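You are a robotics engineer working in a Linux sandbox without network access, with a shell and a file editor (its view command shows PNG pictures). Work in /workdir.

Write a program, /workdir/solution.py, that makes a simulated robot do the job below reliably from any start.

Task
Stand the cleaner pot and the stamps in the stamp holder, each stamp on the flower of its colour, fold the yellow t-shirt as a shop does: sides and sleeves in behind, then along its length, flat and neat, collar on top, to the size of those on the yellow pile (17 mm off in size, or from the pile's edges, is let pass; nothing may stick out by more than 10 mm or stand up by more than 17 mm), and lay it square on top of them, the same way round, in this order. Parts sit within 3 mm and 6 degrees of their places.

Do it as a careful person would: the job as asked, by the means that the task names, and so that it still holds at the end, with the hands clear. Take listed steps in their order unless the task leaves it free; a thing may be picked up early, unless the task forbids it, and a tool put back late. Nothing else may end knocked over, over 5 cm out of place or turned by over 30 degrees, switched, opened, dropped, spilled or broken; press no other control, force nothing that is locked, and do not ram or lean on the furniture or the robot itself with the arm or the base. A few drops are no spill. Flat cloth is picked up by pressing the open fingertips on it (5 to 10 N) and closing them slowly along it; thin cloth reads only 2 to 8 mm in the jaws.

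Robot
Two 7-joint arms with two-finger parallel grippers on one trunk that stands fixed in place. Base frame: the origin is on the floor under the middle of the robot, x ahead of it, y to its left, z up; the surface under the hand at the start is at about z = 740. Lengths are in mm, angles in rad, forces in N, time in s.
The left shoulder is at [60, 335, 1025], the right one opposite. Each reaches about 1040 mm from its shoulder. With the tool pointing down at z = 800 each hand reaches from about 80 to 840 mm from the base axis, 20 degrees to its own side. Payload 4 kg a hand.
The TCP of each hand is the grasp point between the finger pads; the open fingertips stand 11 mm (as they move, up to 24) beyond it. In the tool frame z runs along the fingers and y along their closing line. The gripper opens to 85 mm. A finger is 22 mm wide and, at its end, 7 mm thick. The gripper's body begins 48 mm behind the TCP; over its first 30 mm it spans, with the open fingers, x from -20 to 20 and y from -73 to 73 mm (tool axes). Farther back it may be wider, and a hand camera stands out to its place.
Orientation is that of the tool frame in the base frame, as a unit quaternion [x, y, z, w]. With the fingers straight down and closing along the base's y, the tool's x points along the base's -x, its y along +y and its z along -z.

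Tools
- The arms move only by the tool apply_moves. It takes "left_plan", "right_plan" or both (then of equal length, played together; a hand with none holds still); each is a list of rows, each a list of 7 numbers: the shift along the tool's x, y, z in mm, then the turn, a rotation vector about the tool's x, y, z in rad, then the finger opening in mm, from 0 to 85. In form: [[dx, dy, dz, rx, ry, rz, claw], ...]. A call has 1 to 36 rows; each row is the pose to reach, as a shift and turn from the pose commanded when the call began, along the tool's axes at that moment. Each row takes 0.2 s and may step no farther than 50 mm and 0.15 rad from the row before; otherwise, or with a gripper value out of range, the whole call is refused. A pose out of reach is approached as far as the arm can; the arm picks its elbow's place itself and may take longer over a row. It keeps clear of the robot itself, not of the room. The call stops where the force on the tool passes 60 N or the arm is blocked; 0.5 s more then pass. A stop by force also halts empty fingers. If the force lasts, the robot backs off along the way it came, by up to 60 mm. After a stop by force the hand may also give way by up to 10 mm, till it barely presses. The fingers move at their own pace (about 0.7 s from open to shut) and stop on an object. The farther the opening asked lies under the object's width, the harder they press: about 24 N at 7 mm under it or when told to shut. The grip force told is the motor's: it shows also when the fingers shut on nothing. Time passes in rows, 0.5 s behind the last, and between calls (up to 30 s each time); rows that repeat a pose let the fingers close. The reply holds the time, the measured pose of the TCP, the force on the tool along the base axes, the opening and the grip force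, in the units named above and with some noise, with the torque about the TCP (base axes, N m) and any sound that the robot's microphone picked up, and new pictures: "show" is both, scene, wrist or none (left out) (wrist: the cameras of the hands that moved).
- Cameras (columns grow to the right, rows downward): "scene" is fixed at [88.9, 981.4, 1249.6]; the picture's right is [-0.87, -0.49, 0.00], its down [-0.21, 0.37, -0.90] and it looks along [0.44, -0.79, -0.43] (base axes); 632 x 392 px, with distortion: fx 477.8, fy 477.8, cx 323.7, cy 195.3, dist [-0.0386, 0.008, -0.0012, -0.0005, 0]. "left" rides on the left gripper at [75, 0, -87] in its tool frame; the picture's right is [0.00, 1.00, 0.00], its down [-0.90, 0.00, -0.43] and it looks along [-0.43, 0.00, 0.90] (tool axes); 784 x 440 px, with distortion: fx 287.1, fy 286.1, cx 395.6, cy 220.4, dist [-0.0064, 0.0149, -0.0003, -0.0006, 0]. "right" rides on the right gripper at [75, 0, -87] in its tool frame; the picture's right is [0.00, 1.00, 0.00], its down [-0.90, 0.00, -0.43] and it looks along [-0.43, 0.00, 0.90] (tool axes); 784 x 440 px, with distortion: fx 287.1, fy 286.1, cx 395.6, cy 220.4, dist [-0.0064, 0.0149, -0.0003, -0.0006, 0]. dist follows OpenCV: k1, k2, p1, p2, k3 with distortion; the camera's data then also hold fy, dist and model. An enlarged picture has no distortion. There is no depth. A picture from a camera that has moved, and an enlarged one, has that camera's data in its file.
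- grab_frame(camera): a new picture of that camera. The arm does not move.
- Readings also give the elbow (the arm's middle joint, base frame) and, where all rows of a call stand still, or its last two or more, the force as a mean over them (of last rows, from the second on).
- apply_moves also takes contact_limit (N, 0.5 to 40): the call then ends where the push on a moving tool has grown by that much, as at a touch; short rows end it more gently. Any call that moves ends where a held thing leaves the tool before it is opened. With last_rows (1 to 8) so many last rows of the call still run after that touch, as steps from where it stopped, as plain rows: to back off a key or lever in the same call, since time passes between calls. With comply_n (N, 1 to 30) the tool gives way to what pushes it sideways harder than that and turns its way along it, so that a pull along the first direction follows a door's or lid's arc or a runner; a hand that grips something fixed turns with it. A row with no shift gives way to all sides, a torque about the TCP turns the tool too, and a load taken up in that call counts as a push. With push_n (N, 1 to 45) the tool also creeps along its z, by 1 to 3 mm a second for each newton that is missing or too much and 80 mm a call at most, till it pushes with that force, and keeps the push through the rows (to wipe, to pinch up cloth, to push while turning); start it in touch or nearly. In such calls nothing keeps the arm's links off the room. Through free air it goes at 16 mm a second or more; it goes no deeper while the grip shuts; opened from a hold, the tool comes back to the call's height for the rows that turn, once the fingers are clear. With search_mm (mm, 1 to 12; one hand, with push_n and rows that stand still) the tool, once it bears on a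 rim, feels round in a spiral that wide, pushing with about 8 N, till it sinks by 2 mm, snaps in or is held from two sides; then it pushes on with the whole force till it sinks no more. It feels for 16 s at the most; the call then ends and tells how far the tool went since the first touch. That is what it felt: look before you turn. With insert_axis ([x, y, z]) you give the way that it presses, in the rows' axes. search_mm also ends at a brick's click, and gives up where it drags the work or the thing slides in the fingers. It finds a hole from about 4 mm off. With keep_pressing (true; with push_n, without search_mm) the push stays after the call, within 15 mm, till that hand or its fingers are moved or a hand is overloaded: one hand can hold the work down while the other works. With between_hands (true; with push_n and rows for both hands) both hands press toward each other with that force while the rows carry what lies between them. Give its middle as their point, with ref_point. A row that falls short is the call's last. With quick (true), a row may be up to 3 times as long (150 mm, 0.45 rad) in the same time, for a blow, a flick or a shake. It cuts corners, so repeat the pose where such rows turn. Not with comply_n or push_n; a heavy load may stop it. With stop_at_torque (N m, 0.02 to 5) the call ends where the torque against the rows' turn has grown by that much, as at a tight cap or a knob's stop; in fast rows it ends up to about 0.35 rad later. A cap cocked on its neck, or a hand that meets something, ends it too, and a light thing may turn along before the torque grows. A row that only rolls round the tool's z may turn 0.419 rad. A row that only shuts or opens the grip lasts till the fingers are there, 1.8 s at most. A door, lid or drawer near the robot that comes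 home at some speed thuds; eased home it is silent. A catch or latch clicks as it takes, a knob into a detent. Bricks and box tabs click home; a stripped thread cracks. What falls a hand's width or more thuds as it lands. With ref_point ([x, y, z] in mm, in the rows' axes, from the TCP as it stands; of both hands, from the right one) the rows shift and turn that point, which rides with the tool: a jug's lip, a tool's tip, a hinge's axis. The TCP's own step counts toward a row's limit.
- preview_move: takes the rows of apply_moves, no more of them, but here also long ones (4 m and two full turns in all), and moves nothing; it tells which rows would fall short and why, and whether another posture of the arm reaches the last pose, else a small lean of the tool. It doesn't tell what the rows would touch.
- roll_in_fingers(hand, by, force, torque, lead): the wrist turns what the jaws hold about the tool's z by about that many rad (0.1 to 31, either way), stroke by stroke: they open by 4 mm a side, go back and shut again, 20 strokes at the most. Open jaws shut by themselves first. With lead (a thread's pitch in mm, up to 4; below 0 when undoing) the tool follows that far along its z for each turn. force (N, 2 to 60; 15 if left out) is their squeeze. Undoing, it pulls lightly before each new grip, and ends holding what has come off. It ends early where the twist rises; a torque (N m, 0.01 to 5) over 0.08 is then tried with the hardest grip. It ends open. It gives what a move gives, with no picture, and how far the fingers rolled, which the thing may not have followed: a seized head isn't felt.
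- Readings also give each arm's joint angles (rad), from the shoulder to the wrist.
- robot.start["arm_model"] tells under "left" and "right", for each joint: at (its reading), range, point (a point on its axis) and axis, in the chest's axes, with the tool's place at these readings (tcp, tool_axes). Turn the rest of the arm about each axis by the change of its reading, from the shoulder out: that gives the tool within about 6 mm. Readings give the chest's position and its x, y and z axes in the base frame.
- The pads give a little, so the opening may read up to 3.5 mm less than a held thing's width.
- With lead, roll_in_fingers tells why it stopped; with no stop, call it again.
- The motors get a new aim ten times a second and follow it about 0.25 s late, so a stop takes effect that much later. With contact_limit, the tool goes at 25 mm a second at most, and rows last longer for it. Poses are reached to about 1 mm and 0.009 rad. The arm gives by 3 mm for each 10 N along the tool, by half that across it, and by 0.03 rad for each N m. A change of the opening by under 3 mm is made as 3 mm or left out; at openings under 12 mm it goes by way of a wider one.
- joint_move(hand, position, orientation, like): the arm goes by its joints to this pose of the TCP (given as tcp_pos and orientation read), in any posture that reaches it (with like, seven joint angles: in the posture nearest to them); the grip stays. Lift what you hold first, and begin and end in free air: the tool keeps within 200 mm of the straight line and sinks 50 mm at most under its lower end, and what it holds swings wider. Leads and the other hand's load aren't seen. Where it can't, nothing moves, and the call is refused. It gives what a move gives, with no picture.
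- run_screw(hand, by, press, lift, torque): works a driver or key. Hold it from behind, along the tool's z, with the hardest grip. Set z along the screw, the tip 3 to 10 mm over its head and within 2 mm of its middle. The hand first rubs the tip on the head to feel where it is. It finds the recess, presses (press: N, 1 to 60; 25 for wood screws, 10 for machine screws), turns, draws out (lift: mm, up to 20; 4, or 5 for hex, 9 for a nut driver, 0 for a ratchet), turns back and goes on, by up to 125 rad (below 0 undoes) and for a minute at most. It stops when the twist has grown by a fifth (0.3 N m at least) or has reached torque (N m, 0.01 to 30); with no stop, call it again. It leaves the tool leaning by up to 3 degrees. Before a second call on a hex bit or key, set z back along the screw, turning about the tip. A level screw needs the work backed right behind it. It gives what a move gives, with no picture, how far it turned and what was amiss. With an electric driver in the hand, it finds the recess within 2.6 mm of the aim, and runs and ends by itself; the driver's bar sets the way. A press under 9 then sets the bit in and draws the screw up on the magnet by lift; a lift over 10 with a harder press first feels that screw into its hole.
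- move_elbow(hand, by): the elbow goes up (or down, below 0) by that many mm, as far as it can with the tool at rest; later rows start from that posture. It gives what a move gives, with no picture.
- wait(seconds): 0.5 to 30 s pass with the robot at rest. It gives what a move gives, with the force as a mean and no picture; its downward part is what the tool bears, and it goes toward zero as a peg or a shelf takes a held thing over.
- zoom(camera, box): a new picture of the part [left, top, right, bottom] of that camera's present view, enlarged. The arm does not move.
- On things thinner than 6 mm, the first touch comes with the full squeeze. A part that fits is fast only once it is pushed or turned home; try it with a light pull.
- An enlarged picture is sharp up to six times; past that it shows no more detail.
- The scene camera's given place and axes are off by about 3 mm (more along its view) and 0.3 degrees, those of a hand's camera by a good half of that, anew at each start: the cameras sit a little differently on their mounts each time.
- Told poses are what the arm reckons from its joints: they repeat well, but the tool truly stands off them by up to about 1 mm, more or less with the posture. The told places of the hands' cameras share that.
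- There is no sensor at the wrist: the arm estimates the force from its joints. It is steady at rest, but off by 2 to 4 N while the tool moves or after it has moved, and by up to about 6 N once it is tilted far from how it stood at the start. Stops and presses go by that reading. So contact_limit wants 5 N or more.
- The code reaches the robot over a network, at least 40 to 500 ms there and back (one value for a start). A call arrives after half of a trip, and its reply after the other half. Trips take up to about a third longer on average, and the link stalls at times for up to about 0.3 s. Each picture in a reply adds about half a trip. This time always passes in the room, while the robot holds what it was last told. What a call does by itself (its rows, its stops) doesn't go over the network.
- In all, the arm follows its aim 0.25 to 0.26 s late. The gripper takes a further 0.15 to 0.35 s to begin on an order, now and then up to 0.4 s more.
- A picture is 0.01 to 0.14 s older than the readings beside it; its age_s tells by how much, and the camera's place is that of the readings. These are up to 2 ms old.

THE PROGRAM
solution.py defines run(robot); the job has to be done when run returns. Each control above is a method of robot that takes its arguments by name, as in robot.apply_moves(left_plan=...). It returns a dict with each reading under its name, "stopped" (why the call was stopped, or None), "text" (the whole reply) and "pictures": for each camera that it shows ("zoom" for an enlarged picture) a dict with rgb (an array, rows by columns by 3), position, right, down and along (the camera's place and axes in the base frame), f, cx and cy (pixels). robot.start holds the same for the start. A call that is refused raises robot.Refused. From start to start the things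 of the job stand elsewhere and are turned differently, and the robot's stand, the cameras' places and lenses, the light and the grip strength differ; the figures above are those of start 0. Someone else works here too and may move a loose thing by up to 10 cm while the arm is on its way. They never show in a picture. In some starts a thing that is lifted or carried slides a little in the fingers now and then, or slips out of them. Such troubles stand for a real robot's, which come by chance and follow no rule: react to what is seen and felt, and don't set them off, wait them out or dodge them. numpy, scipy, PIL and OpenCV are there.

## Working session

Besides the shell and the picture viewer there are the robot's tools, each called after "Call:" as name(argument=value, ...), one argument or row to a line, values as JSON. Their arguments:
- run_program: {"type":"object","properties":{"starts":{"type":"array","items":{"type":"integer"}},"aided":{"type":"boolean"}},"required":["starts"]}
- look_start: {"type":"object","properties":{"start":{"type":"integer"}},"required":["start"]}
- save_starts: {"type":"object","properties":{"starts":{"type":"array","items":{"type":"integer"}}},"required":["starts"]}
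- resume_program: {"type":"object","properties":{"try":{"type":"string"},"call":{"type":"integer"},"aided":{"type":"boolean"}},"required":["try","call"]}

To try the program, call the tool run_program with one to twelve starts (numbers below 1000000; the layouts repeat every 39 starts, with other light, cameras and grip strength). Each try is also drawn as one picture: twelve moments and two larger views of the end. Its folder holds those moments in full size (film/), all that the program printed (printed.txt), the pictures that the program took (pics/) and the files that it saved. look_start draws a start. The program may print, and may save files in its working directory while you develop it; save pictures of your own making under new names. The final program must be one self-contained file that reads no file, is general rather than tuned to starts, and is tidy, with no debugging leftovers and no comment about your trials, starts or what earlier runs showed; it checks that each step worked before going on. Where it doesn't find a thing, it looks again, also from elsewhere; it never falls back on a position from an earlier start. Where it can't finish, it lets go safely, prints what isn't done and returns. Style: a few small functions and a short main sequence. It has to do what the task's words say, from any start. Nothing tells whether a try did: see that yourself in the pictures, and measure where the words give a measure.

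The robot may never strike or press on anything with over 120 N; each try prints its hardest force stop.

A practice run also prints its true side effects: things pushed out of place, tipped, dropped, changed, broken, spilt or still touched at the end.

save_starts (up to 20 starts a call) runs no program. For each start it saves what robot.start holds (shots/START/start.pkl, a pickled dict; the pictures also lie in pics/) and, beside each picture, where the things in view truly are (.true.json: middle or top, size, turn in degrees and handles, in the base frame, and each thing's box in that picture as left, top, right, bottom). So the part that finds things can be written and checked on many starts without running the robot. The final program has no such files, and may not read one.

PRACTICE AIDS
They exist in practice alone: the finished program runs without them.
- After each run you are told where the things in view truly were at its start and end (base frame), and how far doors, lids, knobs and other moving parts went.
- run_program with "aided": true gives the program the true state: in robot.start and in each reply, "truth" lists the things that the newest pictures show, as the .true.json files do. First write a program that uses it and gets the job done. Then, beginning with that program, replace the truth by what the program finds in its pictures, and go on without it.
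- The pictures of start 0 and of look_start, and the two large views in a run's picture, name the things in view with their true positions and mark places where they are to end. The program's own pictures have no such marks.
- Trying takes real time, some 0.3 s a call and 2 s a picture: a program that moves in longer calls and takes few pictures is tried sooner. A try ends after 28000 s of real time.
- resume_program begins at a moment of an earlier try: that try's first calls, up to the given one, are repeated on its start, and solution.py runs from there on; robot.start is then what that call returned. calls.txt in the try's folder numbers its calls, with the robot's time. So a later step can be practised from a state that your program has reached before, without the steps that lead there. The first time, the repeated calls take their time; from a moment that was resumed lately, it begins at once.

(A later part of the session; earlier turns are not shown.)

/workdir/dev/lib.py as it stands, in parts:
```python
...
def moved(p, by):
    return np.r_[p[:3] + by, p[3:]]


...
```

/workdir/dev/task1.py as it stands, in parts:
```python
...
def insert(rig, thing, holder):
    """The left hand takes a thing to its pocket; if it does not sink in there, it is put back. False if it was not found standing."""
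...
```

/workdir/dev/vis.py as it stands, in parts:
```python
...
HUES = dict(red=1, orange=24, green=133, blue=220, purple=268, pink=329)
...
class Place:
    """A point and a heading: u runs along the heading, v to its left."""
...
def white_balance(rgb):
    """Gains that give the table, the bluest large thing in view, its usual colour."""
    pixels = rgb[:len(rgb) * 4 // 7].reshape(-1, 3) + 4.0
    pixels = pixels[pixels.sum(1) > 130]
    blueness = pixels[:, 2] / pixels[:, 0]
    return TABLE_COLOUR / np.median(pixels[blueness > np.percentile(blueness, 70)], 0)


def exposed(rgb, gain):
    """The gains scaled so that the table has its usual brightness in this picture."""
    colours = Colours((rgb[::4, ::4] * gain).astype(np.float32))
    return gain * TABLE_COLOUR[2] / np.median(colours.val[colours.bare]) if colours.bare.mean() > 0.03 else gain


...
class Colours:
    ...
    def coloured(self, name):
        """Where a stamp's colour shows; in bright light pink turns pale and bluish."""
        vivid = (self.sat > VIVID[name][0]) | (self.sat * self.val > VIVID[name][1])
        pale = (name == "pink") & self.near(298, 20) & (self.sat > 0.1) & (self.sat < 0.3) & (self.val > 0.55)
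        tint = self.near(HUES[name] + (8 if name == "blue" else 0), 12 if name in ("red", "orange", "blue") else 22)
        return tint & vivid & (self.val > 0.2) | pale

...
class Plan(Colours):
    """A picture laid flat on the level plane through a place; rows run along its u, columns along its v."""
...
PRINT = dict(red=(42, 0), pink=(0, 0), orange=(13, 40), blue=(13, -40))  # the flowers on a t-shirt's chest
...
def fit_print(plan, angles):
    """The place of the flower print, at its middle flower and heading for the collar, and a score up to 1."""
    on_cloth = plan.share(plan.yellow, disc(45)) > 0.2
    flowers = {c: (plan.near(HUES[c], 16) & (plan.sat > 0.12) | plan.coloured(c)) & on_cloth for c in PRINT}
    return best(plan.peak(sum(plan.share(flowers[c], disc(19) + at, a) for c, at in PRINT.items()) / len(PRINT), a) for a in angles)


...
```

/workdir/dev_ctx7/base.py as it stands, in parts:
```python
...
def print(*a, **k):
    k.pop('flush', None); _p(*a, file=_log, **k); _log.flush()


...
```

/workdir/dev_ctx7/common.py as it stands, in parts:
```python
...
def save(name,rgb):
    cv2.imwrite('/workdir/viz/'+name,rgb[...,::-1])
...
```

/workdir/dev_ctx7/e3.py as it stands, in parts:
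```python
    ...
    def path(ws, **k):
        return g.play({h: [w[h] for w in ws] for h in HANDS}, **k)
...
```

View /workdir/runs/033_start2006/film.png

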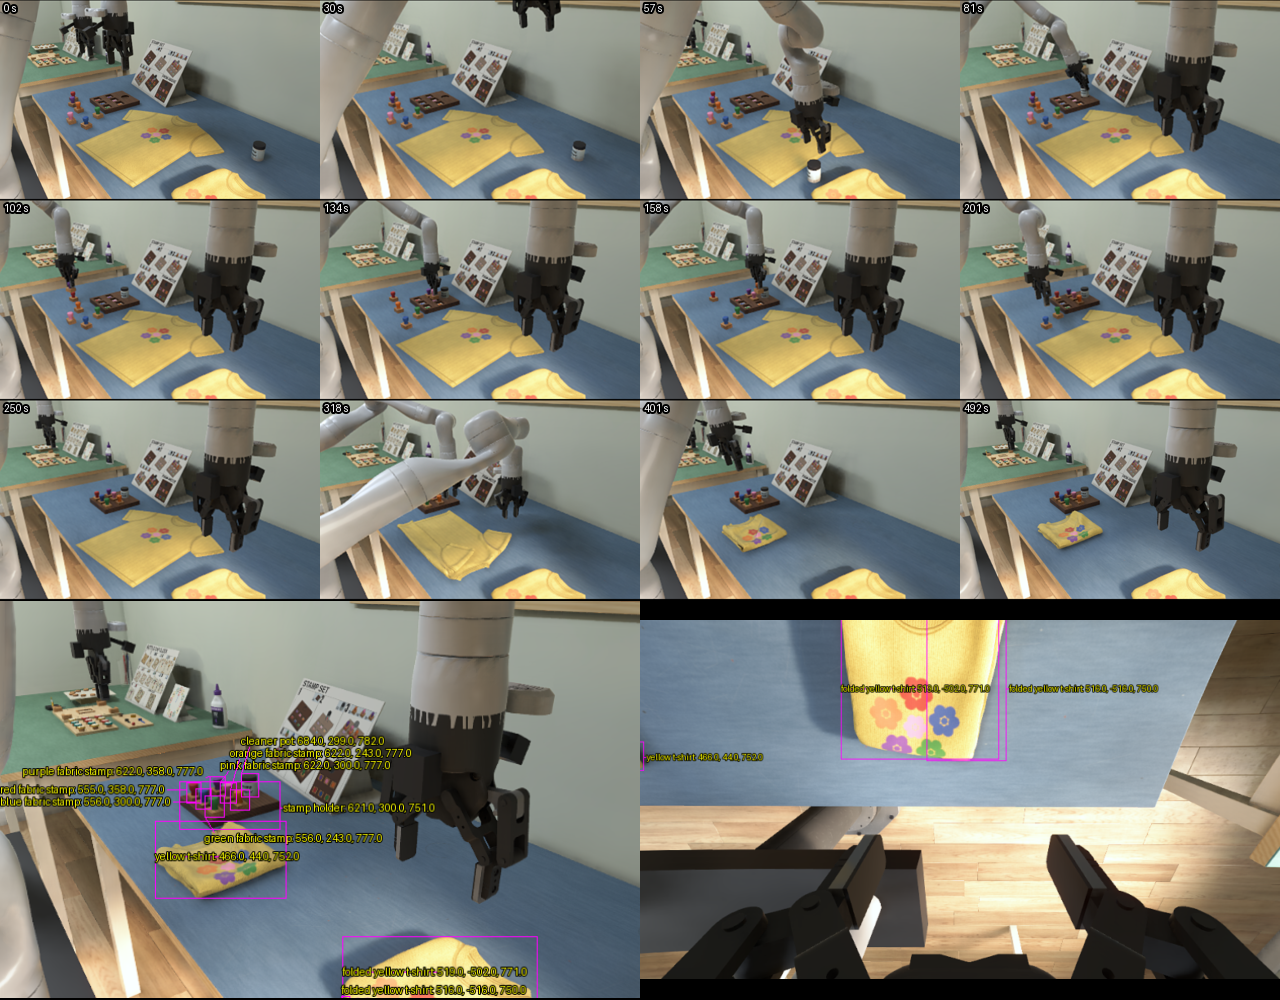

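```bash
cd /workdir; cat runs/033_start2006/printed.txt; tail -75 runs/033_start2006/calls.txt | cut -c1-170; ls runs/033_start2006/pics | grep png | tail -12
```

```text
Not done: lay it on the pile, check the stamp holder (the t-shirt does not lie square on the pile)
182 313.4 s apply_moves
183 313.6 s grab_frame
184 318.3 s apply_moves
185 319.8 s apply_moves
186 323.7 s apply_moves
187 327.6 s apply_moves
188 329.9 s apply_moves
189 333.6 s apply_moves
190 338.0 s apply_moves
191 338.2 s grab_frame
192 344.7 s apply_moves
193 346.8 s apply_moves
194 351.3 s apply_moves
195 355.6 s apply_moves
196 358.7 s apply_moves
197 363.3 s apply_moves
198 367.6 s apply_moves
199 367.8 s grab_frame
200 371.4 s apply_moves
201 376.4 s apply_moves
202 380.1 s apply_moves
203 381.2 s apply_moves
204 385.3 s apply_moves
205 389.0 s apply_moves
206 389.2 s grab_frame
207 393.1 s apply_moves
208 394.6 s apply_moves
209 394.8 s grab_frame
210 397.4 s apply_moves
211 397.6 s grab_frame
212 401.0 s apply_moves
213 401.2 s grab_frame
214 406.4 s apply_moves
215 407.9 s apply_moves
216 415.0 s apply_moves
217 418.0 s apply_moves
218 422.8 s apply_moves
219 427.6 s apply_moves
220 428.5 s apply_moves
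221 432.4 s apply_moves
222 436.9 s apply_moves
223 441.8 s apply_moves
224 442.9 s apply_moves
225 444.7 s apply_moves
226 445.9 s apply_moves
227 447.0 s apply_moves
228 448.9 s apply_moves
229 450.0 s apply_moves
230 451.1 s apply_moves
231 453.0 s apply_moves
232 454.1 s apply_moves
233 455.3 s apply_moves
234 457.1 s apply_moves
235 458.3 s apply_moves
236 459.6 s apply_moves
237 461.4 s apply_moves
238 462.5 s apply_moves
239 464.6 s apply_moves
240 466.4 s apply_moves
241 467.6 s apply_moves
242 468.8 s apply_moves
243 470.6 s apply_moves
244 471.8 s apply_moves
245 473.1 s apply_moves
246 474.9 s apply_moves
247 476.2 s apply_moves
248 477.4 s apply_moves
249 479.3 s apply_moves
250 480.6 s apply_moves
251 481.8 s apply_moves
252 483.6 s apply_moves
253 484.8 s apply_moves
254 487.7 s apply_moves
255 487.9 s grab_frame
256 492.1 s apply_moves
200_right.png
202_right.png
204_right.png
206_right.png
217_right.png
227_right.png
236_left.png
244_left.png
247_right.png
249_right.png
252_right.png
297_right.png
```

```bash
cd /workdir; cat dev/lib.py
```

```text
"""Stands the cleaner pot and the stamps in their holder, folds the yellow t-shirt and lays it on the yellow pile.

Everything is found with the hand cameras, and each step is checked by sight or touch before the next one.
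Lengths are in mm and angles in degrees, in the base frame.
"""
from collections import Counter
from contextlib import suppress
from itertools import count

import cv2
import numpy as np
from scipy.optimize import least_squares, linear_sum_assignment
from scipy.spatial.transform import Rotation

HANDS = ("left", "right")
Z = np.array([0.0, 0.0, 1.0])
DOWN = Rotation.from_quat([0, 1, 0, 0])
FINGER, WRIST = 24.0, 309.0  # from the TCP to the shut fingertips and to the wrist joint
UPPER_ARM, FOREARM = 420.8, 314.3
EYE, SIGHT = np.array([75.0, 0.0, -111.0]), np.array([-0.2, 0.0, 0.98])  # from the fingertips, in tool axes
TILTS = sorted(np.arange(-60, 66, 1.0), key=lambda t: abs(t - 0.1))
TABLE, CLEAR = 740.0, 850.0  # heights of the table and of free air above what stands on it


class Undone(Exception):
    """A step cannot be finished."""


# ---------------------------------------------------------------- poses and arms

def heading(angle):
    return np.array([np.cos(np.radians(angle)), np.sin(np.radians(angle)), 0.0])


def bearing(v):
    return np.degrees(np.arctan2(v[1], v[0]))


def wrap(angle, period=360):
    return (angle + period / 2) % period - period / 2


def ease(t):
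    t = np.clip(t, 0, 1)
    return t * t * (3 - 2 * t)


def steps(n):
    return np.arange(1, n + 1) / n


def pose(tip, yaw, claw, tilt=(0, 0)):
    """Fingertip place, tilt (the way the fingers point off the vertical, degrees), yaw (0: camera at -x) and opening."""
    return np.r_[tip, tilt[0], tilt[1], yaw, claw].astype(float)


def raised(p, by=0.0, claw=None):
    return np.r_[p[:3] + by * Z, p[3:6], p[6] if claw is None else claw]


def moved(p, by):
    return np.r_[p[:3] + by, p[3:]]


def backed(p, by, claw=None):
    return np.r_[p[:3] - by * axis_of(p), p[3:6], p[6] if claw is None else claw]


def turn_of(p):
    return Rotation.from_rotvec(np.radians([p[4], -p[3], 0])) * Rotation.from_euler("z", p[5], degrees=True) * DOWN


def axis_of(p):
    angle = np.radians(np.hypot(p[3], p[4]))
    return np.r_[np.radians(p[3:5]) * np.sinc(angle / np.pi), -np.cos(angle)]


def tcp_of(p):
    return p[:3] - FINGER * axis_of(p)


class Arm:
    """What an arm can reach, and how."""

    def __init__(self, start, hand):
        m = start["arm_model"][hand]
        self.side = 1 if hand == "left" else -1
        self.at, self.limit = np.array(m["at"]), np.array(m["range"])
        self.point, self.axis = np.array(m["point"]) + start["chest position"], np.array(m["axis"])
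        self.tcp, self.axes = np.array(m["tcp"]) + start["chest position"], np.array(m["tool_axes"]).T
        self.shoulder = self.point[1]
        self.parked = pose((420, 560 * self.side, 1000), 180, 85)

    def forward(self, q):
        turns = Rotation.from_rotvec(self.axis * (q - self.at)[:, None]).as_matrix()
        r, t, joints = np.eye(3), np.zeros(3), []
        for turn, p in zip(turns, self.point):
            joints.append(r @ p + t)
            t = t + r @ (p - turn @ p)
            r = r @ turn
        return r @ self.tcp + t, r @ self.axes, np.array(joints)

    def wrist(self, p):
        return p[:3] - (WRIST + FINGER) * axis_of(p)

    def middle_yaw(self, p):
        return bearing(self.wrist(p) - self.shoulder) + 180

    def posture(self, p, swivel=15.0):
        """Joint angles for a pose, with the elbow up and a little outward."""
        want = turn_of(p).as_matrix()
        along = self.wrist(p) - self.shoulder
        out = heading(bearing(along) + 90 * self.side)
        up = np.cross(along / np.linalg.norm(along), out) * self.side
        normal = out * np.cos(np.radians(swivel)) - up * np.sin(np.radians(swivel))

        def miss(q):
            tcp, axes, joints = self.forward(q)
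            return np.r_[tcp - tcp_of(p), 200 * (axes - want).ravel(), 0.03 * (joints[3] - joints[1]) @ normal]
        low, high = self.limit[:, 0] + 0.06, self.limit[:, 1] - 0.06
        low[3] = 0.25
        roll = -self.side * np.radians(wrap(p[5] - self.middle_yaw(p)))
        seed = np.clip([-np.radians(bearing(along)) * self.side, 0.7, 0, 1.2, 0, 1.2, roll], low + 0.01, high - 0.01)
        return least_squares(miss, seed, bounds=(low, high), max_nfev=40).x

    def strain(self, p):
        """How far a pose lies outside the arm's comfortable range; not above 0 within it."""
        along, axis = self.wrist(p) - self.shoulder, axis_of(p)
        d, out = np.linalg.norm(along), heading(bearing(along))
        slope = np.arccos(np.clip((d * d + FOREARM ** 2 - UPPER_ARM ** 2) / (2 * d * FOREARM), -1, 1)) - np.arcsin(along[2] / d)
        bend = np.arccos(np.clip((out * np.cos(slope) - Z * np.sin(slope)) @ axis, -1, 1))
        pitch = np.arctan2(-axis[2], axis @ out) - slope
        return max(d - 715, 275 - d, 300 * (bend - 1.9), 300 * (0.2 - pitch), 2 * (abs(p[5] - self.middle_yaw(p)) - 160))

    def easiest(self, poses):
        """The first pose that the arm reaches well, else the one that strains it least."""
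        tried = []
        for p in poses:
            tried.append((self.strain(p), p))
            if tried[-1][0] <= 0:
                break
        return min(tried, key=lambda t: t[0])[1]

    def eased(self, p, way=None):
        """The pose with the least extra tilt (along way, else along the arm) that the arm reaches well."""
        way = heading(bearing(p[:3] - self.shoulder)) if way is None else way
        return self.easiest(p + np.r_[0, 0, 0, tilt * way[:2], 0, 0] for tilt in TILTS)

    def viewpoint(self, centre, distance, yaw=180):
        """A pose that has a point in the upper half of the picture, clear of the fingers, seen as steeply as the arm allows."""
        way = heading(bearing(centre - self.shoulder))
        turns = (pose((0, 0, 0), yaw, 85, tilt * way - 11 * heading(yaw)) for tilt in TILTS)
        return self.easiest(np.r_[centre - turn_of(p).apply(EYE + distance * SIGHT), p[3:]] for p in turns)


class Rig:
    """The robot with its latest readings, moved by poses."""

    def __init__(self, robot):
        self.robot, self.read = robot, dict(robot.start)
        self.arms = {h: Arm(robot.start, h) for h in HANDS}
        self.mounts = {h: self.mount(h, robot.start["pictures"][h]) for h in HANDS}
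        self.gains, self.nearer = {}, dict.fromkeys(HANDS, 0.0)
        self.claw = {h: float(np.clip(self.read[h + "_width"], 0, 85)) for h in HANDS}

    def take(self, reply):
        self.read.update(reply)
        return reply

    def width(self, hand):
        return self.read[hand + "_width"]

    def in_tool(self, hand, way):
        return Rotation.from_quat(self.read[hand + "_orientation"]).inv().apply(way)

    def mount(self, hand, cam):
        axes = {k: self.in_tool(hand, cam[k]) for k in ("right", "down", "along")}
        return dict(cam, position=self.in_tool(hand, np.subtract(cam["position"], self.read[hand + "_tcp_pos"])), **axes)

    def at(self, hand):
        turn = Rotation.from_quat(self.read[hand + "_orientation"])
        z, arm = turn.apply(Z), self.arms[hand]
        tilt = heading(bearing(z)) * np.degrees(np.arccos(np.clip(-z[2], -1, 1)))
        x = (Rotation.from_rotvec(np.radians([-tilt[1], tilt[0], 0])) * turn).apply([-1, 0, 0])
        p = pose(self.read[hand + "_tcp_pos"] + FINGER * z, bearing(x), self.claw[hand], tilt)
        near = arm.middle_yaw(p) - arm.side * np.degrees(self.read[hand + "_joint angles"][6])
        p[5] = near + wrap(p[5] - near)
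        return p

    def rows(self, hand, poses):
        back = Rotation.from_quat(self.read[hand + "_orientation"]).inv()
        start = self.read[hand + "_tcp_pos"]
        return [np.r_[back.apply(tcp_of(p) - start), (back * turn_of(p)).as_rotvec(), p[6]].tolist() for p in poses]

    def play(self, **call):
        try:
            reply = self.take(self.robot.apply_moves(**call))
        except self.robot.Refused:
            self.take(self.robot.wait(seconds=0.5))
            return False
        return not reply["stopped"] and "out of reach" not in reply["text"]

    def go(self, ways, step=46.0, **options):
        """Takes the hands through their lists of poses, together. False if they were stopped or fell short."""
        ways = {h: np.atleast_2d(w) for h, w in ways.items()}
        tracks = {h: [self.at(h)] for h in ways}
        for i in range(max(map(len, ways.values()))):
            legs = {h: (tracks[h][-1], w[min(i, len(w) - 1)]) for h, w in ways.items()}
            n = max(max(np.linalg.norm(tcp_of(b) - tcp_of(a)) / step, np.linalg.norm((b - a)[3:6]) / 7.5) for a, b in legs.values())
            for h, (a, b) in legs.items():
                tracks[h] += [np.r_[(a + (b - a) * t)[:6], b[6]] for t in steps(max(1, int(np.ceil(n))))]
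        for i in range(1, len(next(iter(tracks.values()))), 36):
            self.claw.update({h: t[i:i + 36][-1][6] for h, t in tracks.items()})
            if not self.play(**{h + "_plan": self.rows(h, t[i:i + 36]) for h, t in tracks.items()}, **options):
                return False
        return True

    def jump(self, hand, p):
        try:
            self.take(self.robot.joint_move(hand=hand, position=tcp_of(p).tolist(), orientation=turn_of(p).as_quat().tolist(),
                                            like=self.arms[hand].posture(p).tolist()))
        except self.robot.Refused:
            pass
        return self.go({hand: p})

    def over(self, hand, p):
        return self.arms[hand].eased(raised(p, max(CLEAR - p[2], 0)))

    def travel(self, **goals):
        """Takes hands to their poses above the things on the table; a hand without a goal gets out of the way first."""
        in_way = any(h not in goals and np.abs(self.at(h) - a.parked)[:6].max() > 20 for h, a in self.arms.items())
        for group in ({h: raised(a.parked, claw=self.claw[h]) for h, a in self.arms.items() if in_way}, goals):
            ways = {h: [raised(self.over(h, self.at(h)), claw=p[6]), self.over(h, p), p] for h, p in group.items()}
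            if ways and not self.go(ways):
                self.go({h: self.arms[h].eased(raised(self.at(h), 50)) for h in group})
                if not all(self.jump(h, self.over(h, p)) and self.go({h: p}) for h, p in group.items()):
                    raise Undone("an arm cannot get to its place")

    def look(self, hand, centre=None, radius=None):
        """A picture from a hand's camera; with a centre and a radius, of that part alone."""
        if centre is None:
            cam = self.robot.grab_frame(camera=hand)["pictures"][hand]
            self.gains.setdefault(hand, white_balance(cam["rgb"]))
        else:
            mount, point = self.mounts[hand], self.in_tool(hand, centre - self.read[hand + "_tcp_pos"])
            size = np.array(mount["rgb"].shape[1::-1])
            middle = np.clip(project(mount, point), 20, size - 20)
            half = radius * mount["f"] / np.linalg.norm(point - mount["position"])
            corners = np.clip([middle - half, middle + half], 0, size)
            cam = self.robot.zoom(camera=hand, box=corners.astype(int).ravel().tolist())["pictures"]["zoom"]
        position = cam["position"] + self.nearer[hand] * np.array(cam["along"])
        return dict(cam, position=position, gain=exposed(cam["rgb"], self.gains[hand]), claw=self.claw[hand])

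    def view(self, hand, centre, distance, yaw=180):
        self.travel(**{hand: self.arms[hand].viewpoint(np.asarray(centre, float), distance, yaw)})
        return self.look(hand)

    def search(self, hands, spot, what, first=(630, 335, 580), skip=0):
        """Looks over the table from one place after another until spot finds something in a picture."""
        places = first, (760, 335, 540), (440, 335, 520), (600, 40, 600), (440, 40, 520), (460, 560, 420), (620, 260, 400)
        for x, y, distance in np.roll(places, -skip, 0):
            for hand in hands:
                found = spot(self.view(hand, (x, y * self.arms[hand].side, TABLE), distance))
                if found is not None:
                    return found
        raise Undone(f"the {what} is nowhere to be seen")


# ---------------------------------------------------------------- seeing

def project(cam, pts):
    d = np.asarray(pts, float) - cam["position"]
    z = np.maximum(d @ cam["along"], 1e-3)
    x, y = d @ cam["right"] / z, d @ cam["down"] / z
    k1, k2, p1, p2, k3 = cam.get("dist", np.zeros(5))
    r2 = np.minimum(x * x + y * y, 4.0)
    s = 1 + r2 * (k1 + r2 * (k2 + r2 * k3))
    return np.stack([cam["cx"] + cam["f"] * (x * s + 2 * p1 * x * y + p2 * (r2 + 2 * x * x)),
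                     cam["cy"] + cam.get("fy", cam["f"]) * (y * s + p1 * (r2 + 2 * y * y) + 2 * p2 * x * y)], -1)
```

```bash
cd /workdir; cat dev/vis.py; python3 -c "
from PIL import Image
d='runs/033_start2006/pics/'
n=['236_left','244_left','247_right','249_right','252_right','297_right']
S=Image.new('RGB',(1568,1320))
for i,k in enumerate(n): S.paste(Image.open(d+k+'.png'),(784*(i%2),440*(i//2)))
S.resize((1176,990)).save('viz/s.png')"
```

```text
TABLE_COLOUR = np.array([95, 120, 145]) / 255
HUES = dict(red=1, orange=24, green=133, blue=220, purple=268, pink=329)
VIVID = dict(red=(0.4, 0.25), orange=(0.62, 0.38), green=(0.25, 0.15),  # least saturation, least chroma
             blue=(0.5, 0.3), purple=(0.25, 0.15), pink=(0.15, 0.1))


class Place:
    """A point and a heading: u runs along the heading, v to its left."""

    def __init__(self, origin, angle=0.0):
        self.origin, self.angle = np.array(origin, float), float(angle)

    def __call__(self, u=0.0, v=0.0, z=0.0):
        axes = heading(self.angle), heading(self.angle + 90), Z
        return sum((np.multiply.outer(by, axis) for by, axis in zip((u, v, z), axes)), self.origin)

    def local(self, points):
        return (np.asarray(points) - self.origin) @ np.stack([heading(self.angle), heading(self.angle + 90)], 1)

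    def moved(self, u=0.0, v=0.0, z=0.0, turn=0.0):
        return Place(self(u, v, z), self.angle + turn)


def box(length, width):
    return np.array([(1, 1), (1, -1), (-1, -1), (-1, 1)]) * (length / 2, width / 2)


def disc(radius):
    return radius * np.array([heading(a)[:2] for a in range(0, 360, 15)])


def solid(*slices):
    return np.vstack([np.c_[shape, np.full(len(shape), z)] for z, shape in slices])


def white_balance(rgb):
    """Gains that give the table, the bluest large thing in view, its usual colour."""
    pixels = rgb[:len(rgb) * 4 // 7].reshape(-1, 3) + 4.0
    pixels = pixels[pixels.sum(1) > 130]
    blueness = pixels[:, 2] / pixels[:, 0]
    return TABLE_COLOUR / np.median(pixels[blueness > np.percentile(blueness, 70)], 0)


def exposed(rgb, gain):
    """The gains scaled so that the table has its usual brightness in this picture."""
    colours = Colours((rgb[::4, ::4] * gain).astype(np.float32))
    return gain * TABLE_COLOUR[2] / np.median(colours.val[colours.bare]) if colours.bare.mean() > 0.03 else gain


def sample(cam, pixels):
    return cv2.remap(cam["rgb"].astype(np.float32), pixels.astype(np.float32), None, cv2.INTER_LINEAR) * cam["gain"].astype(np.float32)


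def despeckled(mask, size):
    return cv2.morphologyEx(mask.astype(np.uint8), cv2.MORPH_OPEN, np.ones((size, size)))


def best(scored):
    return max(scored, key=lambda item: item[0])


class Colours:
    """Masks of the materials in a colour-balanced picture."""

    def __init__(self, rgb):
        self.hue, self.sat, self.val = np.moveaxis(cv2.cvtColor(rgb, cv2.COLOR_RGB2HSV), -1, 0)
        self.bare = self.near(211, 24) & (self.sat > 0.2) & (self.sat < 0.5) & (self.val > 0.2)
        self.yellow = self.near(50, 13) & (self.sat > 0.33)
        self.brown = self.near(18, 22) & (self.sat > 0.2) & (self.val < 0.55)
        self.wood = self.near(27, 12) & (self.sat > 0.3)
        self.grey = (self.sat < 0.19) & (self.val > 0) & (self.val < 0.5)

    def near(self, hue, within):
        return np.abs(wrap(self.hue - hue)) < within

    def coloured(self, name):
        """Where a stamp's colour shows; in bright light pink turns pale and bluish."""
        vivid = (self.sat > VIVID[name][0]) | (self.sat * self.val > VIVID[name][1])
        pale = (name == "pink") & self.near(298, 20) & (self.sat > 0.1) & (self.sat < 0.3) & (self.val > 0.55)
        tint = self.near(HUES[name] + (8 if name == "blue" else 0), 12 if name in ("red", "orange", "blue") else 22)
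        return tint & vivid & (self.val > 0.2) | pale

    def knob(self, name):
        """As coloured, with the glare that takes the colour out of a pink knob."""
        return self.coloured(name) | (name == "pink") & self.near(290, 60) & (self.val > 0.62)


class Plan(Colours):
    """A picture laid flat on the level plane through a place; rows run along its u, columns along its v."""

    def __init__(self, cam, place, half, grain):
        self.place, self.grain = place, grain
        self.u, self.v = np.meshgrid(*(np.arange(-h, h + grain / 2, grain) for h in half), indexing="ij")
        points = place(self.u, self.v)
        pixels = project(cam, points)
        rays = (points - cam["position"]) @ np.stack([cam["right"], cam["down"], cam["along"]], 1)
        between_fingers = (np.abs(rays[..., 0]) < (cam["claw"] / 270 - 0.01) * rays[..., 2]) & (rays[..., 1] < 0.5 * rays[..., 2])
        above_fingers = rays[..., 1] < 0.13 * rays[..., 2]
        in_picture = np.all((pixels >= 0) & (pixels <= np.array(cam["rgb"].shape[1::-1]) - 1), -1)
        self.rgb = sample(cam, pixels) * (in_picture & (above_fingers | between_fingers))[..., None]
        super().__init__(self.rgb)

    def cloth(self):
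        printed = np.any([self.coloured(c) for c in HUES], 0) | self.near(HUES["blue"] + 8, 10)
        return self.yellow & (self.val > 0.2) | printed & (self.share(self.yellow, disc(30)) > 0.2)

    def all_wood(self):
        """In glare the orange knob looks like its block; that stamp alone is then wooden all over, for which this nears 1."""
        return self.share(self.wood & (self.val > 0.4), disc(17))

    def table(self):
        """The table top with all that stands on it."""
        _, parts, sizes, _ = cv2.connectedComponentsWithStats(despeckled(self.bare, 5))
        sizes = np.r_[0, sizes[1:, cv2.CC_STAT_AREA]]
        points, top = cv2.findNonZero((sizes > 0.15 * sizes.max()).astype(np.uint8)[parts]), np.zeros(parts.shape, np.uint8)
        return top > 0 if points is None else cv2.fillConvexPoly(top, cv2.convexHull(points), 1) > 0

    def share(self, mask, outline, angle=0.0, rim=0.0):
        """For each point, the share of an outline laid there (with rim: of a band around it) that the mask fills."""
        n = int((np.hypot(*outline.T).max() + rim) / self.grain) + 2
        corners = Place((0, 0, 0), angle)(*outline.T)[:, 1::-1] / self.grain + n
        kernel = cv2.fillPoly(np.zeros((2 * n + 1,) * 2, np.uint8), [np.round(corners * 16).astype(np.int32)], 1, shift=4)
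        if rim:
            away = cv2.distanceTransform(1 - kernel, cv2.DIST_L2, 5) * self.grain
            kernel = (away > rim / 2) & (away <= rim)
        return cv2.filter2D(mask.astype(np.float32), -1, kernel.astype(np.float32) / kernel.sum(), borderType=cv2.BORDER_CONSTANT)

    def peak(self, score, angle=0.0):
        i = np.unravel_index(np.argmax(score), score.shape)
        return float(score[i]), self.place.moved(self.u[i], self.v[i], turn=angle)

    def match(self, mask, outline, angles, rim):
        """The place where the mask fills the outline best and least of what lies around it, and a score up to 1."""
        return best(self.peak(self.share(mask, outline, a) - self.share(mask, outline, a, rim), a) for a in angles)


def outline_points(cam, corners, place):
    """Points round the outline of a convex solid, in its own axes, with their pixels and outward directions in the picture."""
    ring = corners[cv2.convexHull(project(cam, place(*corners.T)).astype(np.float32), returnPoints=False).ravel()]
    along = np.r_[0, np.cumsum(np.linalg.norm(np.roll(ring, -1, 0) - ring, axis=1))]
    stations = along[-1] * steps(160)
    points, ahead = (np.stack([np.interp(stations + d, along[:-1], c, period=along[-1]) for c in ring.T]) for d in (0, 0.1))
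    pixels = project(cam, place(*points))
    normal = (project(cam, place(*ahead)) - pixels)[:, ::-1] * (1, -1)
    return points, pixels, normal / np.linalg.norm(normal, axis=1, keepdims=True)


def edge_offsets(cam, pixels, normal, reach, wooden):
    """How many pixels outward of each point a thing gives way to the table, and whether such an edge is there at all."""
    offsets = np.arange(-reach - 4, reach + 4, 0.5)
    line = cv2.blur(sample(cam, pixels[:, None] + offsets[:, None] * normal[:, None]), (3, 1))
    colours, warm = Colours(line), np.log((line[..., 0] + 0.03) / (line[..., 2] + 0.03))
    if wooden:
        edge = (warm[:, 2:-8] - warm[:, 8:-2]) * (warm[:, :-10] > 0.15) * np.where(colours.bare, 0.3, 0.15 * (warm < 0))[:, 10:]
    else:
        edge = np.linalg.norm(line[:, 8:-2] - line[:, 2:-8], axis=2) * (colours.bare | colours.yellow)[:, 10:]
    near_peak = np.abs(np.arange(edge.shape[1]) - edge.argmax(1)[:, None]) < 8
    crest = np.maximum(edge - 0.7 * edge.max(1, keepdims=True), 0) * near_peak
    return crest @ offsets[5:-5] / (crest.sum(1) + 1e-9), edge.max(1) > 0.04


def fit_outline(cam, corners, place, reach, any_height=False):
    """Shifts and turns a convex solid until its outline meets the edges against the table. Gives the share that does."""
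    for span in reach * np.array([1, 1, 0.5, 0.5, 0.25, 0.25]):
        points, pixels, normal = outline_points(cam, corners, place)
        scale = cam["f"] / ((place.origin - cam["position"]) @ cam["along"])
        offsets, found = edge_offsets(cam, pixels, normal, span * scale, corners is not POT)
        shifts = [project(cam, place.moved(*step)(*points)) - pixels for step in np.diag([1, 1, any_height, 1])]
        miss, slopes = offsets / scale, np.stack([(shift * normal).sum(1) / scale for shift in shifts], 1)
        fit = least_squares(lambda x: np.r_[(slopes @ x - miss)[found], 0.05 * x], np.zeros(4), loss="cauchy", f_scale=span / 5)
        place = place.moved(*fit.x)
    return float(np.mean(found & (np.abs(slopes @ fit.x - miss) < 0.8))), place


# ---------------------------------------------------------------- finding the holder, the pot and the stamps

HOLDER = solid((0, box(190, 184)), (22, box(190, 184)))
BLOCK = solid((0.5, box(31, 39)), (2, box(32, 40)), (15, box(32, 40)), (16, box(30, 38)))
POT = solid((0.5, disc(19.5)), (46, disc(20.5)), (57.5, disc(20.5)))
POT_POCKET, POCKETS = (62, 0), [(u, v) for u in (0, -66) for v in (58, 0, -58)]  # from the holder's middle
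POCKET_FLOOR = 13


def on_table(place):
    return Place(np.r_[place.origin[:2], TABLE], place.angle)


def whole_table(cam, height, grain):
    return Plan(cam, Place((650, cam["position"][1], TABLE + height)), (500, 600), grain)


def spot_edge(cam):
    """How far ahead the table begins."""
    plan = whole_table(cam, 0, 4)
    return min(plan.place(plan.u, plan.v)[plan.table()][:, 0], default=None)


def spot_holder(cam):
    plan = whole_table(cam, 20, 4)
    score, place = plan.match(plan.brown & plan.table(), box(190, 184), range(-45, 45, 5), 30)
    return on_table(place) if score > 0.5 else None


def read_labels(cam, place):
    """How plainly all flowers but the faintest show, the flowers' colours pocket by pocket, and the place."""
    plans = [Plan(cam, place.moved(u, v, POCKET_FLOOR), (12, 12), 0.5) for u, v in POCKETS]
    shares = np.array([[plan.coloured(c).mean() for c in HUES] for plan in plans])
    pockets, colours = linear_sum_assignment(-shares)
    return np.sort(shares[pockets, colours])[1], [list(HUES)[c] for c in colours], place


def spot_shared_patch(cam, shoulders, holder):
    """A free patch that both arms reach: bare table if there is any, else a plain part of the spread t-shirt."""
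    plan = whole_table(cam, 0, 4)
    points = plan.place(plan.u, plan.v)
    clear_of_leaflet = np.any(holder.local(points) < (0, -340), -1)
    bare = (plan.share(plan.bare, disc(48)) > 0.99) & (plan.share(plan.bare | plan.cloth(), disc(72)) > 0.97) & clear_of_leaflet
    on_shirt = (plan.share(plan.yellow, disc(45)) > 0.98) & (plan.share(plan.cloth(), disc(115)) > 0.98)
    farthest = np.max([np.linalg.norm((points - s)[..., :2], axis=-1) for s in shoulders], 0)
    score, place = plan.peak((bare + 0.001 * on_shirt) * (840 - farthest))
    return place if score > 0 else None


def spot_room(cam, shoulder):
    """The roomiest patch of bare table at a handy distance from a shoulder."""
    plan = whole_table(cam, 0, 4)
    away = np.linalg.norm((plan.place(plan.u, plan.v) - shoulder)[..., :2], axis=-1)
    free = (plan.share(plan.bare, disc(55)) > 0.99) & (away < 690)
    score, place = plan.peak(free * (plan.share(plan.bare, disc(130)) - np.abs(away - 540) / 1500))
    return place if score > 0 else None


def spot_clearing(cam, near):
    """The barest spot a short way from a place."""
    plan = Plan(cam, on_table(near), (130, 130), 2)
    return plan.peak(plan.share(plan.bare, disc(70)) * (np.hypot(plan.u, plan.v) < 45))[1]


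def clear_of_prints(plan, holder, name):
    """Where no picture can be taken for the thing: the leaflet behind the holder shows them all, the t-shirt the stamps' colours."""
    u, v = np.moveaxis(holder.local(plan.place(plan.u, plan.v)), -1, 0)
    return (u < 100) | (v < -300) if name == "pot" else (u < 120) & (v > -310)


def match_lying(plan, name, where):
    """Where the pot or a stamp lies on its side, heading for its top, and a score up to 1."""
    if name == "pot":
        white = (plan.sat < 0.19) & (plan.val > 0.5)
        parts = (plan.grey, box(8, 30) + (8, 0), 0), (white, box(40, 32) - (21, 0), 0), (~white, box(58, 42) - (15, 0), 24)
    else:
        parts = (plan.knob(name), disc(10), 0), (plan.wood & (plan.val > 0.4), box(14, 28) - (30, 0), 0)
    return best(plan.peak(np.prod([plan.share(mask, shape, a, rim) for mask, shape, rim in parts], 0) * where, a)
                for a in range(-180, 180, 10))


def match_standing(plan, name, where=1):
    """Where the lid of the pot or the knob of a stamp shows from above, and a score up to 1."""
    top, shape = (plan.grey, disc(19)) if name == "pot" else (plan.knob(name), disc(11))
    foot = 1 if name == "pot" else plan.share(plan.wood & plan.near(32, 8), disc(22)) > 0.1
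    return plan.peak((plan.share(top, shape) - 0.5 * plan.share(top, shape, rim=12)) * foot * where)


def spot_stamp(cam, colour, holder):
    plan = whole_table(cam, 35, 2)
    knob, off_holder = plan.coloured(colour), np.abs(holder.local(plan.place(plan.u, plan.v))).max(-1) > 105
    alone = (plan.share(plan.bare, disc(30), rim=30) > 0.25) & (plan.share(plan.wood, disc(26)) > 0.1)
    score = plan.share(knob, disc(12)) - 0.5 * plan.share(knob, disc(12), rim=18)
    if colour == "orange":
        score = np.maximum(score, plan.all_wood() - 0.48)
    score, place = plan.peak(score * (alone & off_holder & clear_of_prints(plan, holder, colour) & plan.table()))
    return on_table(place) if score > 0.3 else None


def spot_pot(cam, holder):
    plan = whole_table(cam, 55, 2)
    alone = (plan.share(plan.bare | plan.yellow, disc(25), rim=36) > 0.47) & (plan.share(plan.table(), disc(20)) > 0.5)
    score = plan.share(plan.grey, disc(20)) - plan.share(plan.grey, disc(20), rim=20)
    score, place = plan.peak(score * (alone & clear_of_prints(plan, holder, "pot")))
    return on_table(place) if score > 0.65 else None


def shows_block(cam, pocket, colour):
    plan = Plan(cam, pocket.moved(z=16), (14, 18), 0.5)
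    return np.mean((plan.wood | plan.yellow) & (plan.val > 0.4)) > (0.55 if colour == "orange" else 0.1)


def knob_colour(cam, place):
    plan = Plan(cam, place.moved(z=44), (13, 13), 0.5)
    inside = np.hypot(plan.u, plan.v) < 12
    shares = {c: plan.coloured(c)[inside].mean() + 0.1 * (c == "orange") * plan.wood[inside].mean() for c in HUES}
    return max(shares, key=shares.get) if max(shares.values()) > 0.05 else None


def fit_stamp(cam, near):
    return best(fit_outline(cam, BLOCK, near.moved(turn=a), 10) for a in range(0, 180, 30))


# ---------------------------------------------------------------- finding and measuring the t-shirt and the pile

SHIRT = np.array([(0, 166), (260, 166), (248, 205), (342, 260), (408, 140), (450, 53), (435, 0)])
SHIRT = np.vstack([SHIRT, SHIRT[-2::-1] * (1, -1)]) - (232, 0)
PILE, PILE_TOP = (229, 189), 35
PRINT = dict(red=(42, 0), pink=(0, 0), orange=(13, 40), blue=(13, -40))  # the flowers on a t-shirt's chest


def fit_shirt(cam, near=None):
    plan = Plan(cam, near.moved(z=4), (300, 320), 1.5) if near else whole_table(cam, 4, 5)
    score, place = plan.match(plan.cloth(), SHIRT, np.arange(-5, 5.1, 0.5) if near else range(-180, 180, 6), 24)
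    return on_table(place) if score > (0.85 if near else 0.55) else None


def fit_print(plan, angles):
    """The place of the flower print, at its middle flower and heading for the collar, and a score up to 1."""
    on_cloth = plan.share(plan.yellow, disc(45)) > 0.2
    flowers = {c: (plan.near(HUES[c], 16) & (plan.sat > 0.12) | plan.coloured(c)) & on_cloth for c in PRINT}
    return best(plan.peak(sum(plan.share(flowers[c], disc(19) + at, a) for c, at in PRINT.items()) / len(PRINT), a) for a in angles)


def spot_pile(cam):
    plan = whole_table(cam, PILE_TOP, 4)
    score, place = plan.match(plan.cloth(), box(*PILE), range(-90, 90, 6), 30)
    return place if score > 0.55 else None


def fit_pile(cam, near):
    _, rough = fit_print(Plan(cam, near, (170, 170), 2), range(0, 360, 6))
    score, flower = fit_print(Plan(cam, rough, (80, 80), 0.8), np.arange(-6, 6.1, 0.5))
    return Place(flower(71), wrap(flower.angle)) if score > 0.55 else None


def cloth_points(plan, apart=None):
    """The points of the largest piece of cloth in a plan, leaving out the pile at the place apart."""
    mask = plan.cloth()
    if apart:
        mask &= np.any(np.abs(apart.local(plan.place(plan.u, plan.v))) > np.array(PILE) / 2 + 3, -1)
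    rims = cv2.findContours(despeckled(mask, 3), cv2.RETR_EXTERNAL, cv2.CHAIN_APPROX_NONE)[0]
    filled = cv2.drawContours(np.zeros(mask.shape, np.uint8), sorted(rims, key=cv2.contourArea)[-1:], -1, 1, -1) > 0
    if filled.sum() < 5000:
        raise Undone("the t-shirt is not where it was laid")
    return plan.place(plan.u[filled], plan.v[filled])


class Cloth:
    """Points of cloth, one to the square millimetre, measured in the axes of a place."""

    def __init__(self, points, place):
        self.points, self.place, self.uv = points, place, place.local(points)

    def corner(self, u, v):
        return self.uv[np.argsort(self.uv @ (u, v))[-5:]].mean(0)

    def span(self, axis, at=None, band=8):
        """The least and greatest coordinate along an axis, overall or about where the other one is at."""
        off = np.zeros(len(self.uv)) if at is None else np.abs(self.uv[:, 1 - axis] - at)
        return np.percentile(self.uv[off <= off.min() + band, axis], (0.2, 99.8))

    def squared(self):
        """The same, measured along its middle line from the middle of its rear edge."""
        rear, front = self.span(0)
        stations = np.linspace(rear + 25, front - 50, 8)
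        slope, offset = np.polyfit(stations, [self.span(1, u).mean() for u in stations], 1)
        middle = self.place.moved(0, offset, turn=np.degrees(np.arctan(slope)))
        return Cloth(self.points, middle.moved(Cloth(self.points, middle).span(0, 0, 70)[0]))
```

View /workdir/viz/s.png

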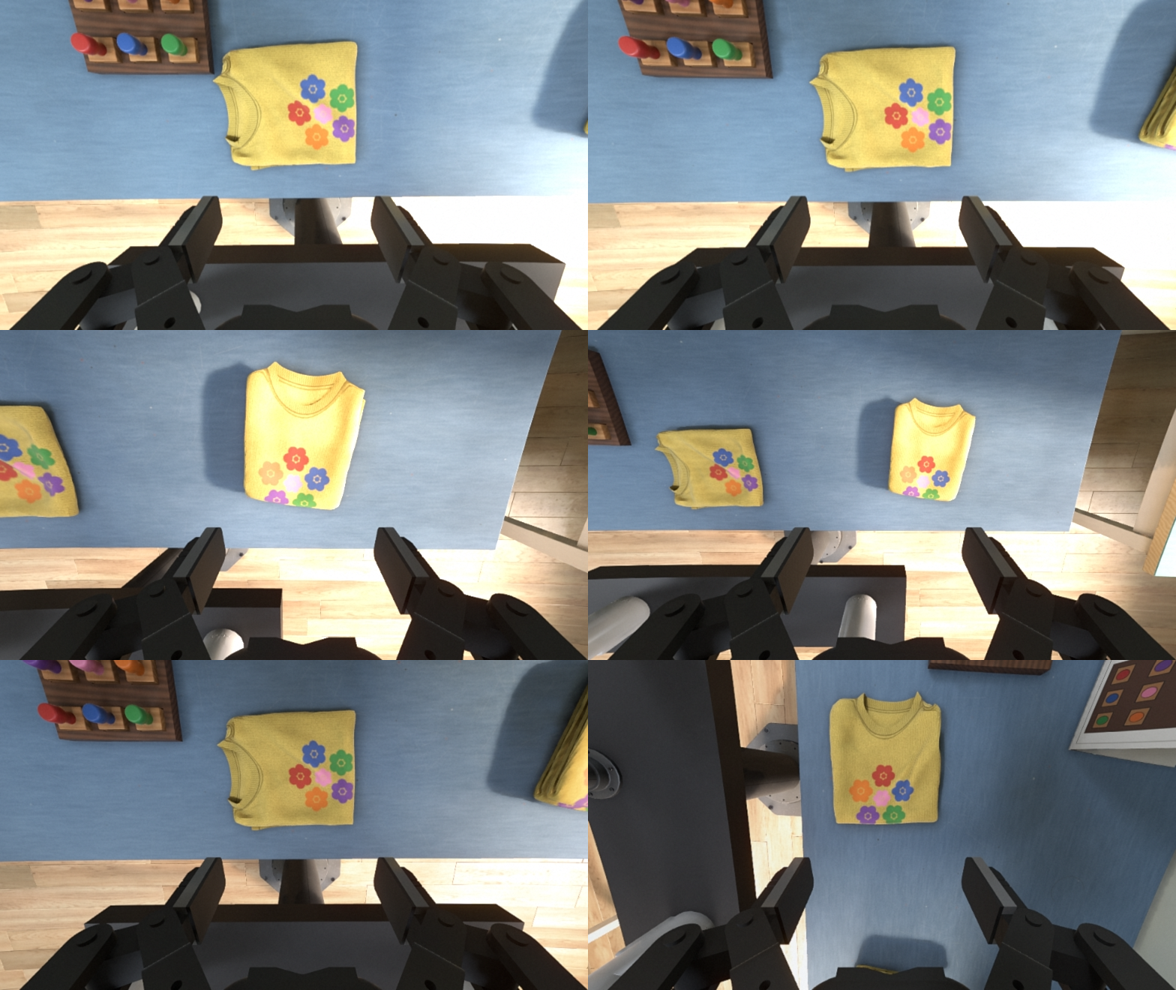

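```bash
cd /workdir; ls runs/033_start2006/pics | head -8; cat runs/033_start2006/pics/247_right.json | head -c 700; echo; cat > dev/fp.py <<'E'
"""helpers to read the pictures of a final-build run"""
import sys, json, glob, os, numpy as np, cv2
from PIL import Image
sys.path.insert(0,'/workdir')
src=''.join(open('/workdir/dev/'+f).read() for f in ('lib.py','vis.py','task1.py','task2.py'))
exec(src)
def load(path):
    j=json.load(open(path[:-4]+'.json')); c={k:(np.array(v) if isinstance(v,list) else v) for k,v in j.items()}
    c['rgb']=np.array(Image.open(path).convert('RGB')); return c
def pics(run, hand=None):
    return [p for p in sorted(glob.glob(f'/workdir/runs/{run}/pics/*.png')) if hand is None or p.endswith(hand+'.png')]
def cam_of(run, path):
    hand='left' if path.endswith('left.png') else 'right'
    first=[p for p in pics(run,hand) if not os.path.basename(p).startswith('000')][0]
    g=white_balance(load(first)['rgb']); c=load(path)
    c['gain']=exposed(c['rgb'],g); c['claw']=85
    return c
E
python3 - <<'E'
exec(open('/workdir/dev/fp.py').read())
run='033_start2006'
print([os.path.basename(p) for p in pics(run,'right')])
E
```

```text
000_left.json
000_left.png
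000_right.json
000_right.png
000_scene.json
000_scene.png
008_left.json
008_left.png
{"position": [522.0, -499.7, 1134.7], "right": [0.0042, -1.0, -0.0047], "down": [-0.9674, -0.0052, 0.2529], "along": [-0.2529, 0.0035, -0.9675], "f": 287.1, "cx": 395.6, "cy": 220.4, "fy": 286.1, "dist": [-0.0064, 0.0149, -0.0003, -0.0006, 0], "model": "radial", "age_s": 0.043}
['000_right.png', '017_right.png', '019_right.png', '189_right.png', '191_right.png', '193_right.png', '195_right.png', '198_right.png', '200_right.png', '202_right.png', '204_right.png', '206_right.png', '217_right.png', '227_right.png', '247_right.png', '249_right.png', '252_right.png', '297_right.png']
```

View /workdir/runs/033_start2012/film.png

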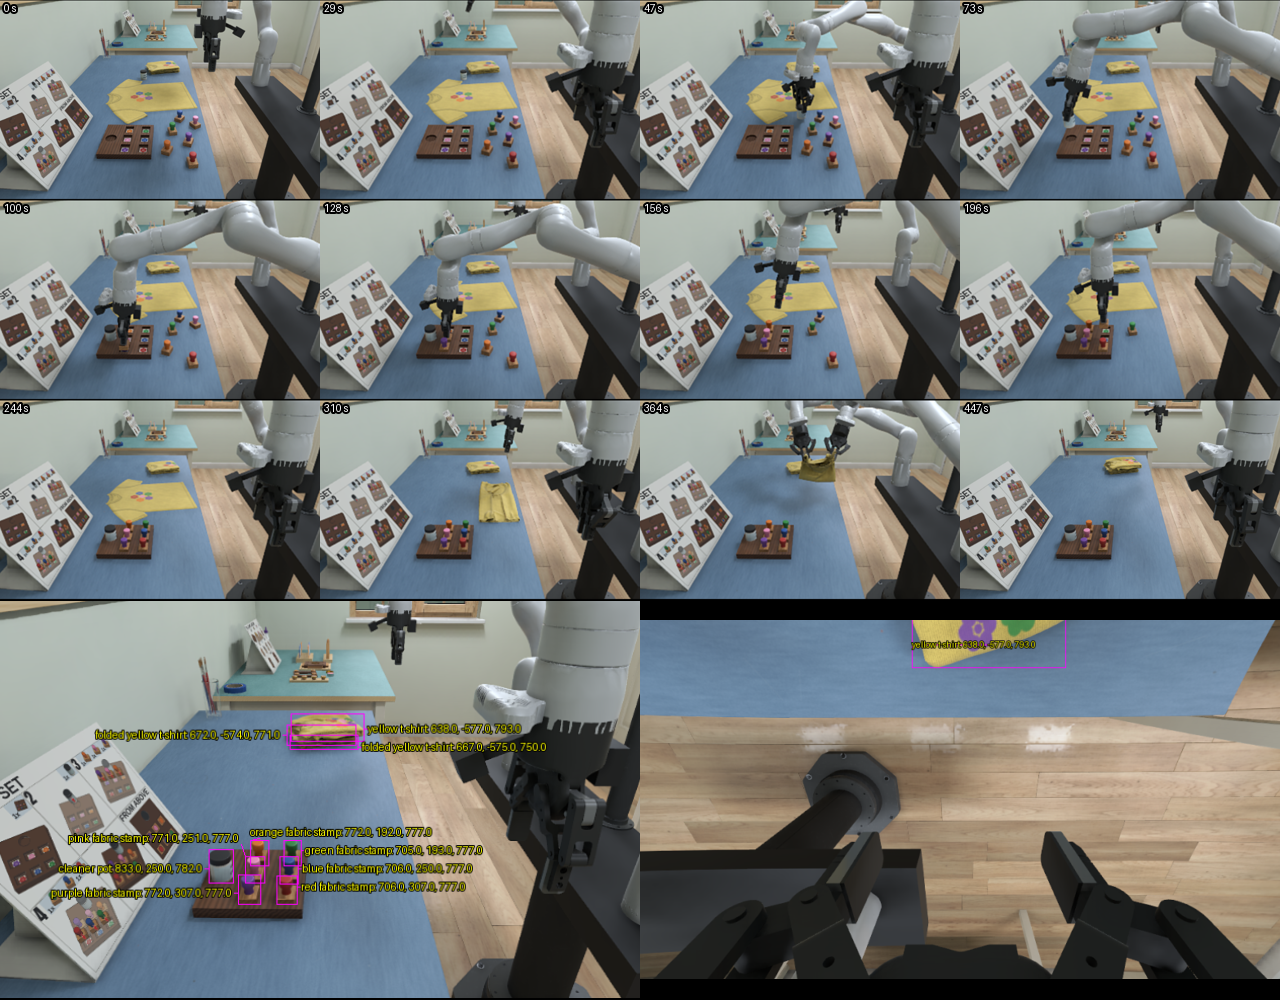

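```bash
cd /workdir; python3 - <<'E'
exec(open('/workdir/dev/fp.py').read())
run='033_start2006'
ims=[]
for n in ('191','193','195','198','200','202','247'):
    cam=cam_of(run,f'runs/{run}/pics/{n}_right.png')
    near=Place((519,-502,775),0)
    s0,rough=fit_print(Plan(cam, near, (170, 170), 2), range(0, 360, 6))
    pl=Plan(cam, rough, (80, 80), 0.8)
    s,fl=fit_print(pl, np.arange(-6, 6.1, 0.5))
    print(n,round(s0,2),round(s,2),fl(71).round(),round(fl.angle,1),(cam['gain']*255).round(2), cam['position'])
    if n=='247':
        for c,at in PRINT.items():
            p=Plan(cam,fl.moved(*at),(14,14),2); print(c,np.median(p.hue).round(),np.median(p.sat).round(2),np.median(p.val).round(2))
        p=Plan(cam,fl.moved(50,60),(14,14),2); print('y',np.median(p.hue).round(),np.median(p.sat).round(2),np.median(p.val).round(2))
        ims=[pl.rgb]+[np.repeat(((pl.near(HUES[c], 16) & (pl.sat > 0.12) | pl.coloured(c)))[...,None],3,2)*1.0 for c in PRINT]+[np.repeat(pl.yellow[...,None],3,2)*1.0]
Image.fromarray((np.clip(np.hstack(ims),0,1)*255).astype(np.uint8)).save('viz/s.png')
E
```

```text
191 0.52 0.54 [ 520. -500.  775.] 353.5 [0.84 0.86 0.87] [ 517.4 -500.2 1135. ]
193 0.69 0.72 [ 520. -500.  775.] 353.5 [1.06 1.08 1.1 ] [ 545.9 -398.9 1280.4]
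195 0.37 0.38 [ 520. -499.  775.] 354.5 [0.83 0.85 0.86] [ 517.  -494.8 1195.9]
198 0.68 0.71 [ 520. -500.  775.] 353.5 [1.03 1.05 1.07] [ 544.6 -398.2 1280.2]
200 0.7 0.72 [ 519. -500.  775.] 352.5 [0.9  0.92 0.94] [ 516.9 -497.1 1075.1]
202 0.5 0.53 [ 520. -500.  775.] 353.5 [0.93 0.95 0.97] [ 545.  -400.2 1279.8]
247 0.53 0.54 [ 520. -500.  775.] 353.5 [0.88 0.89 0.91] [ 522.  -499.7 1134.7]
red 11.0 0.58 0.87
pink 270.0 0.08 0.89
orange 38.0 0.42 0.87
blue 227.0 0.38 0.71
y 63.0 0.38 0.89
```

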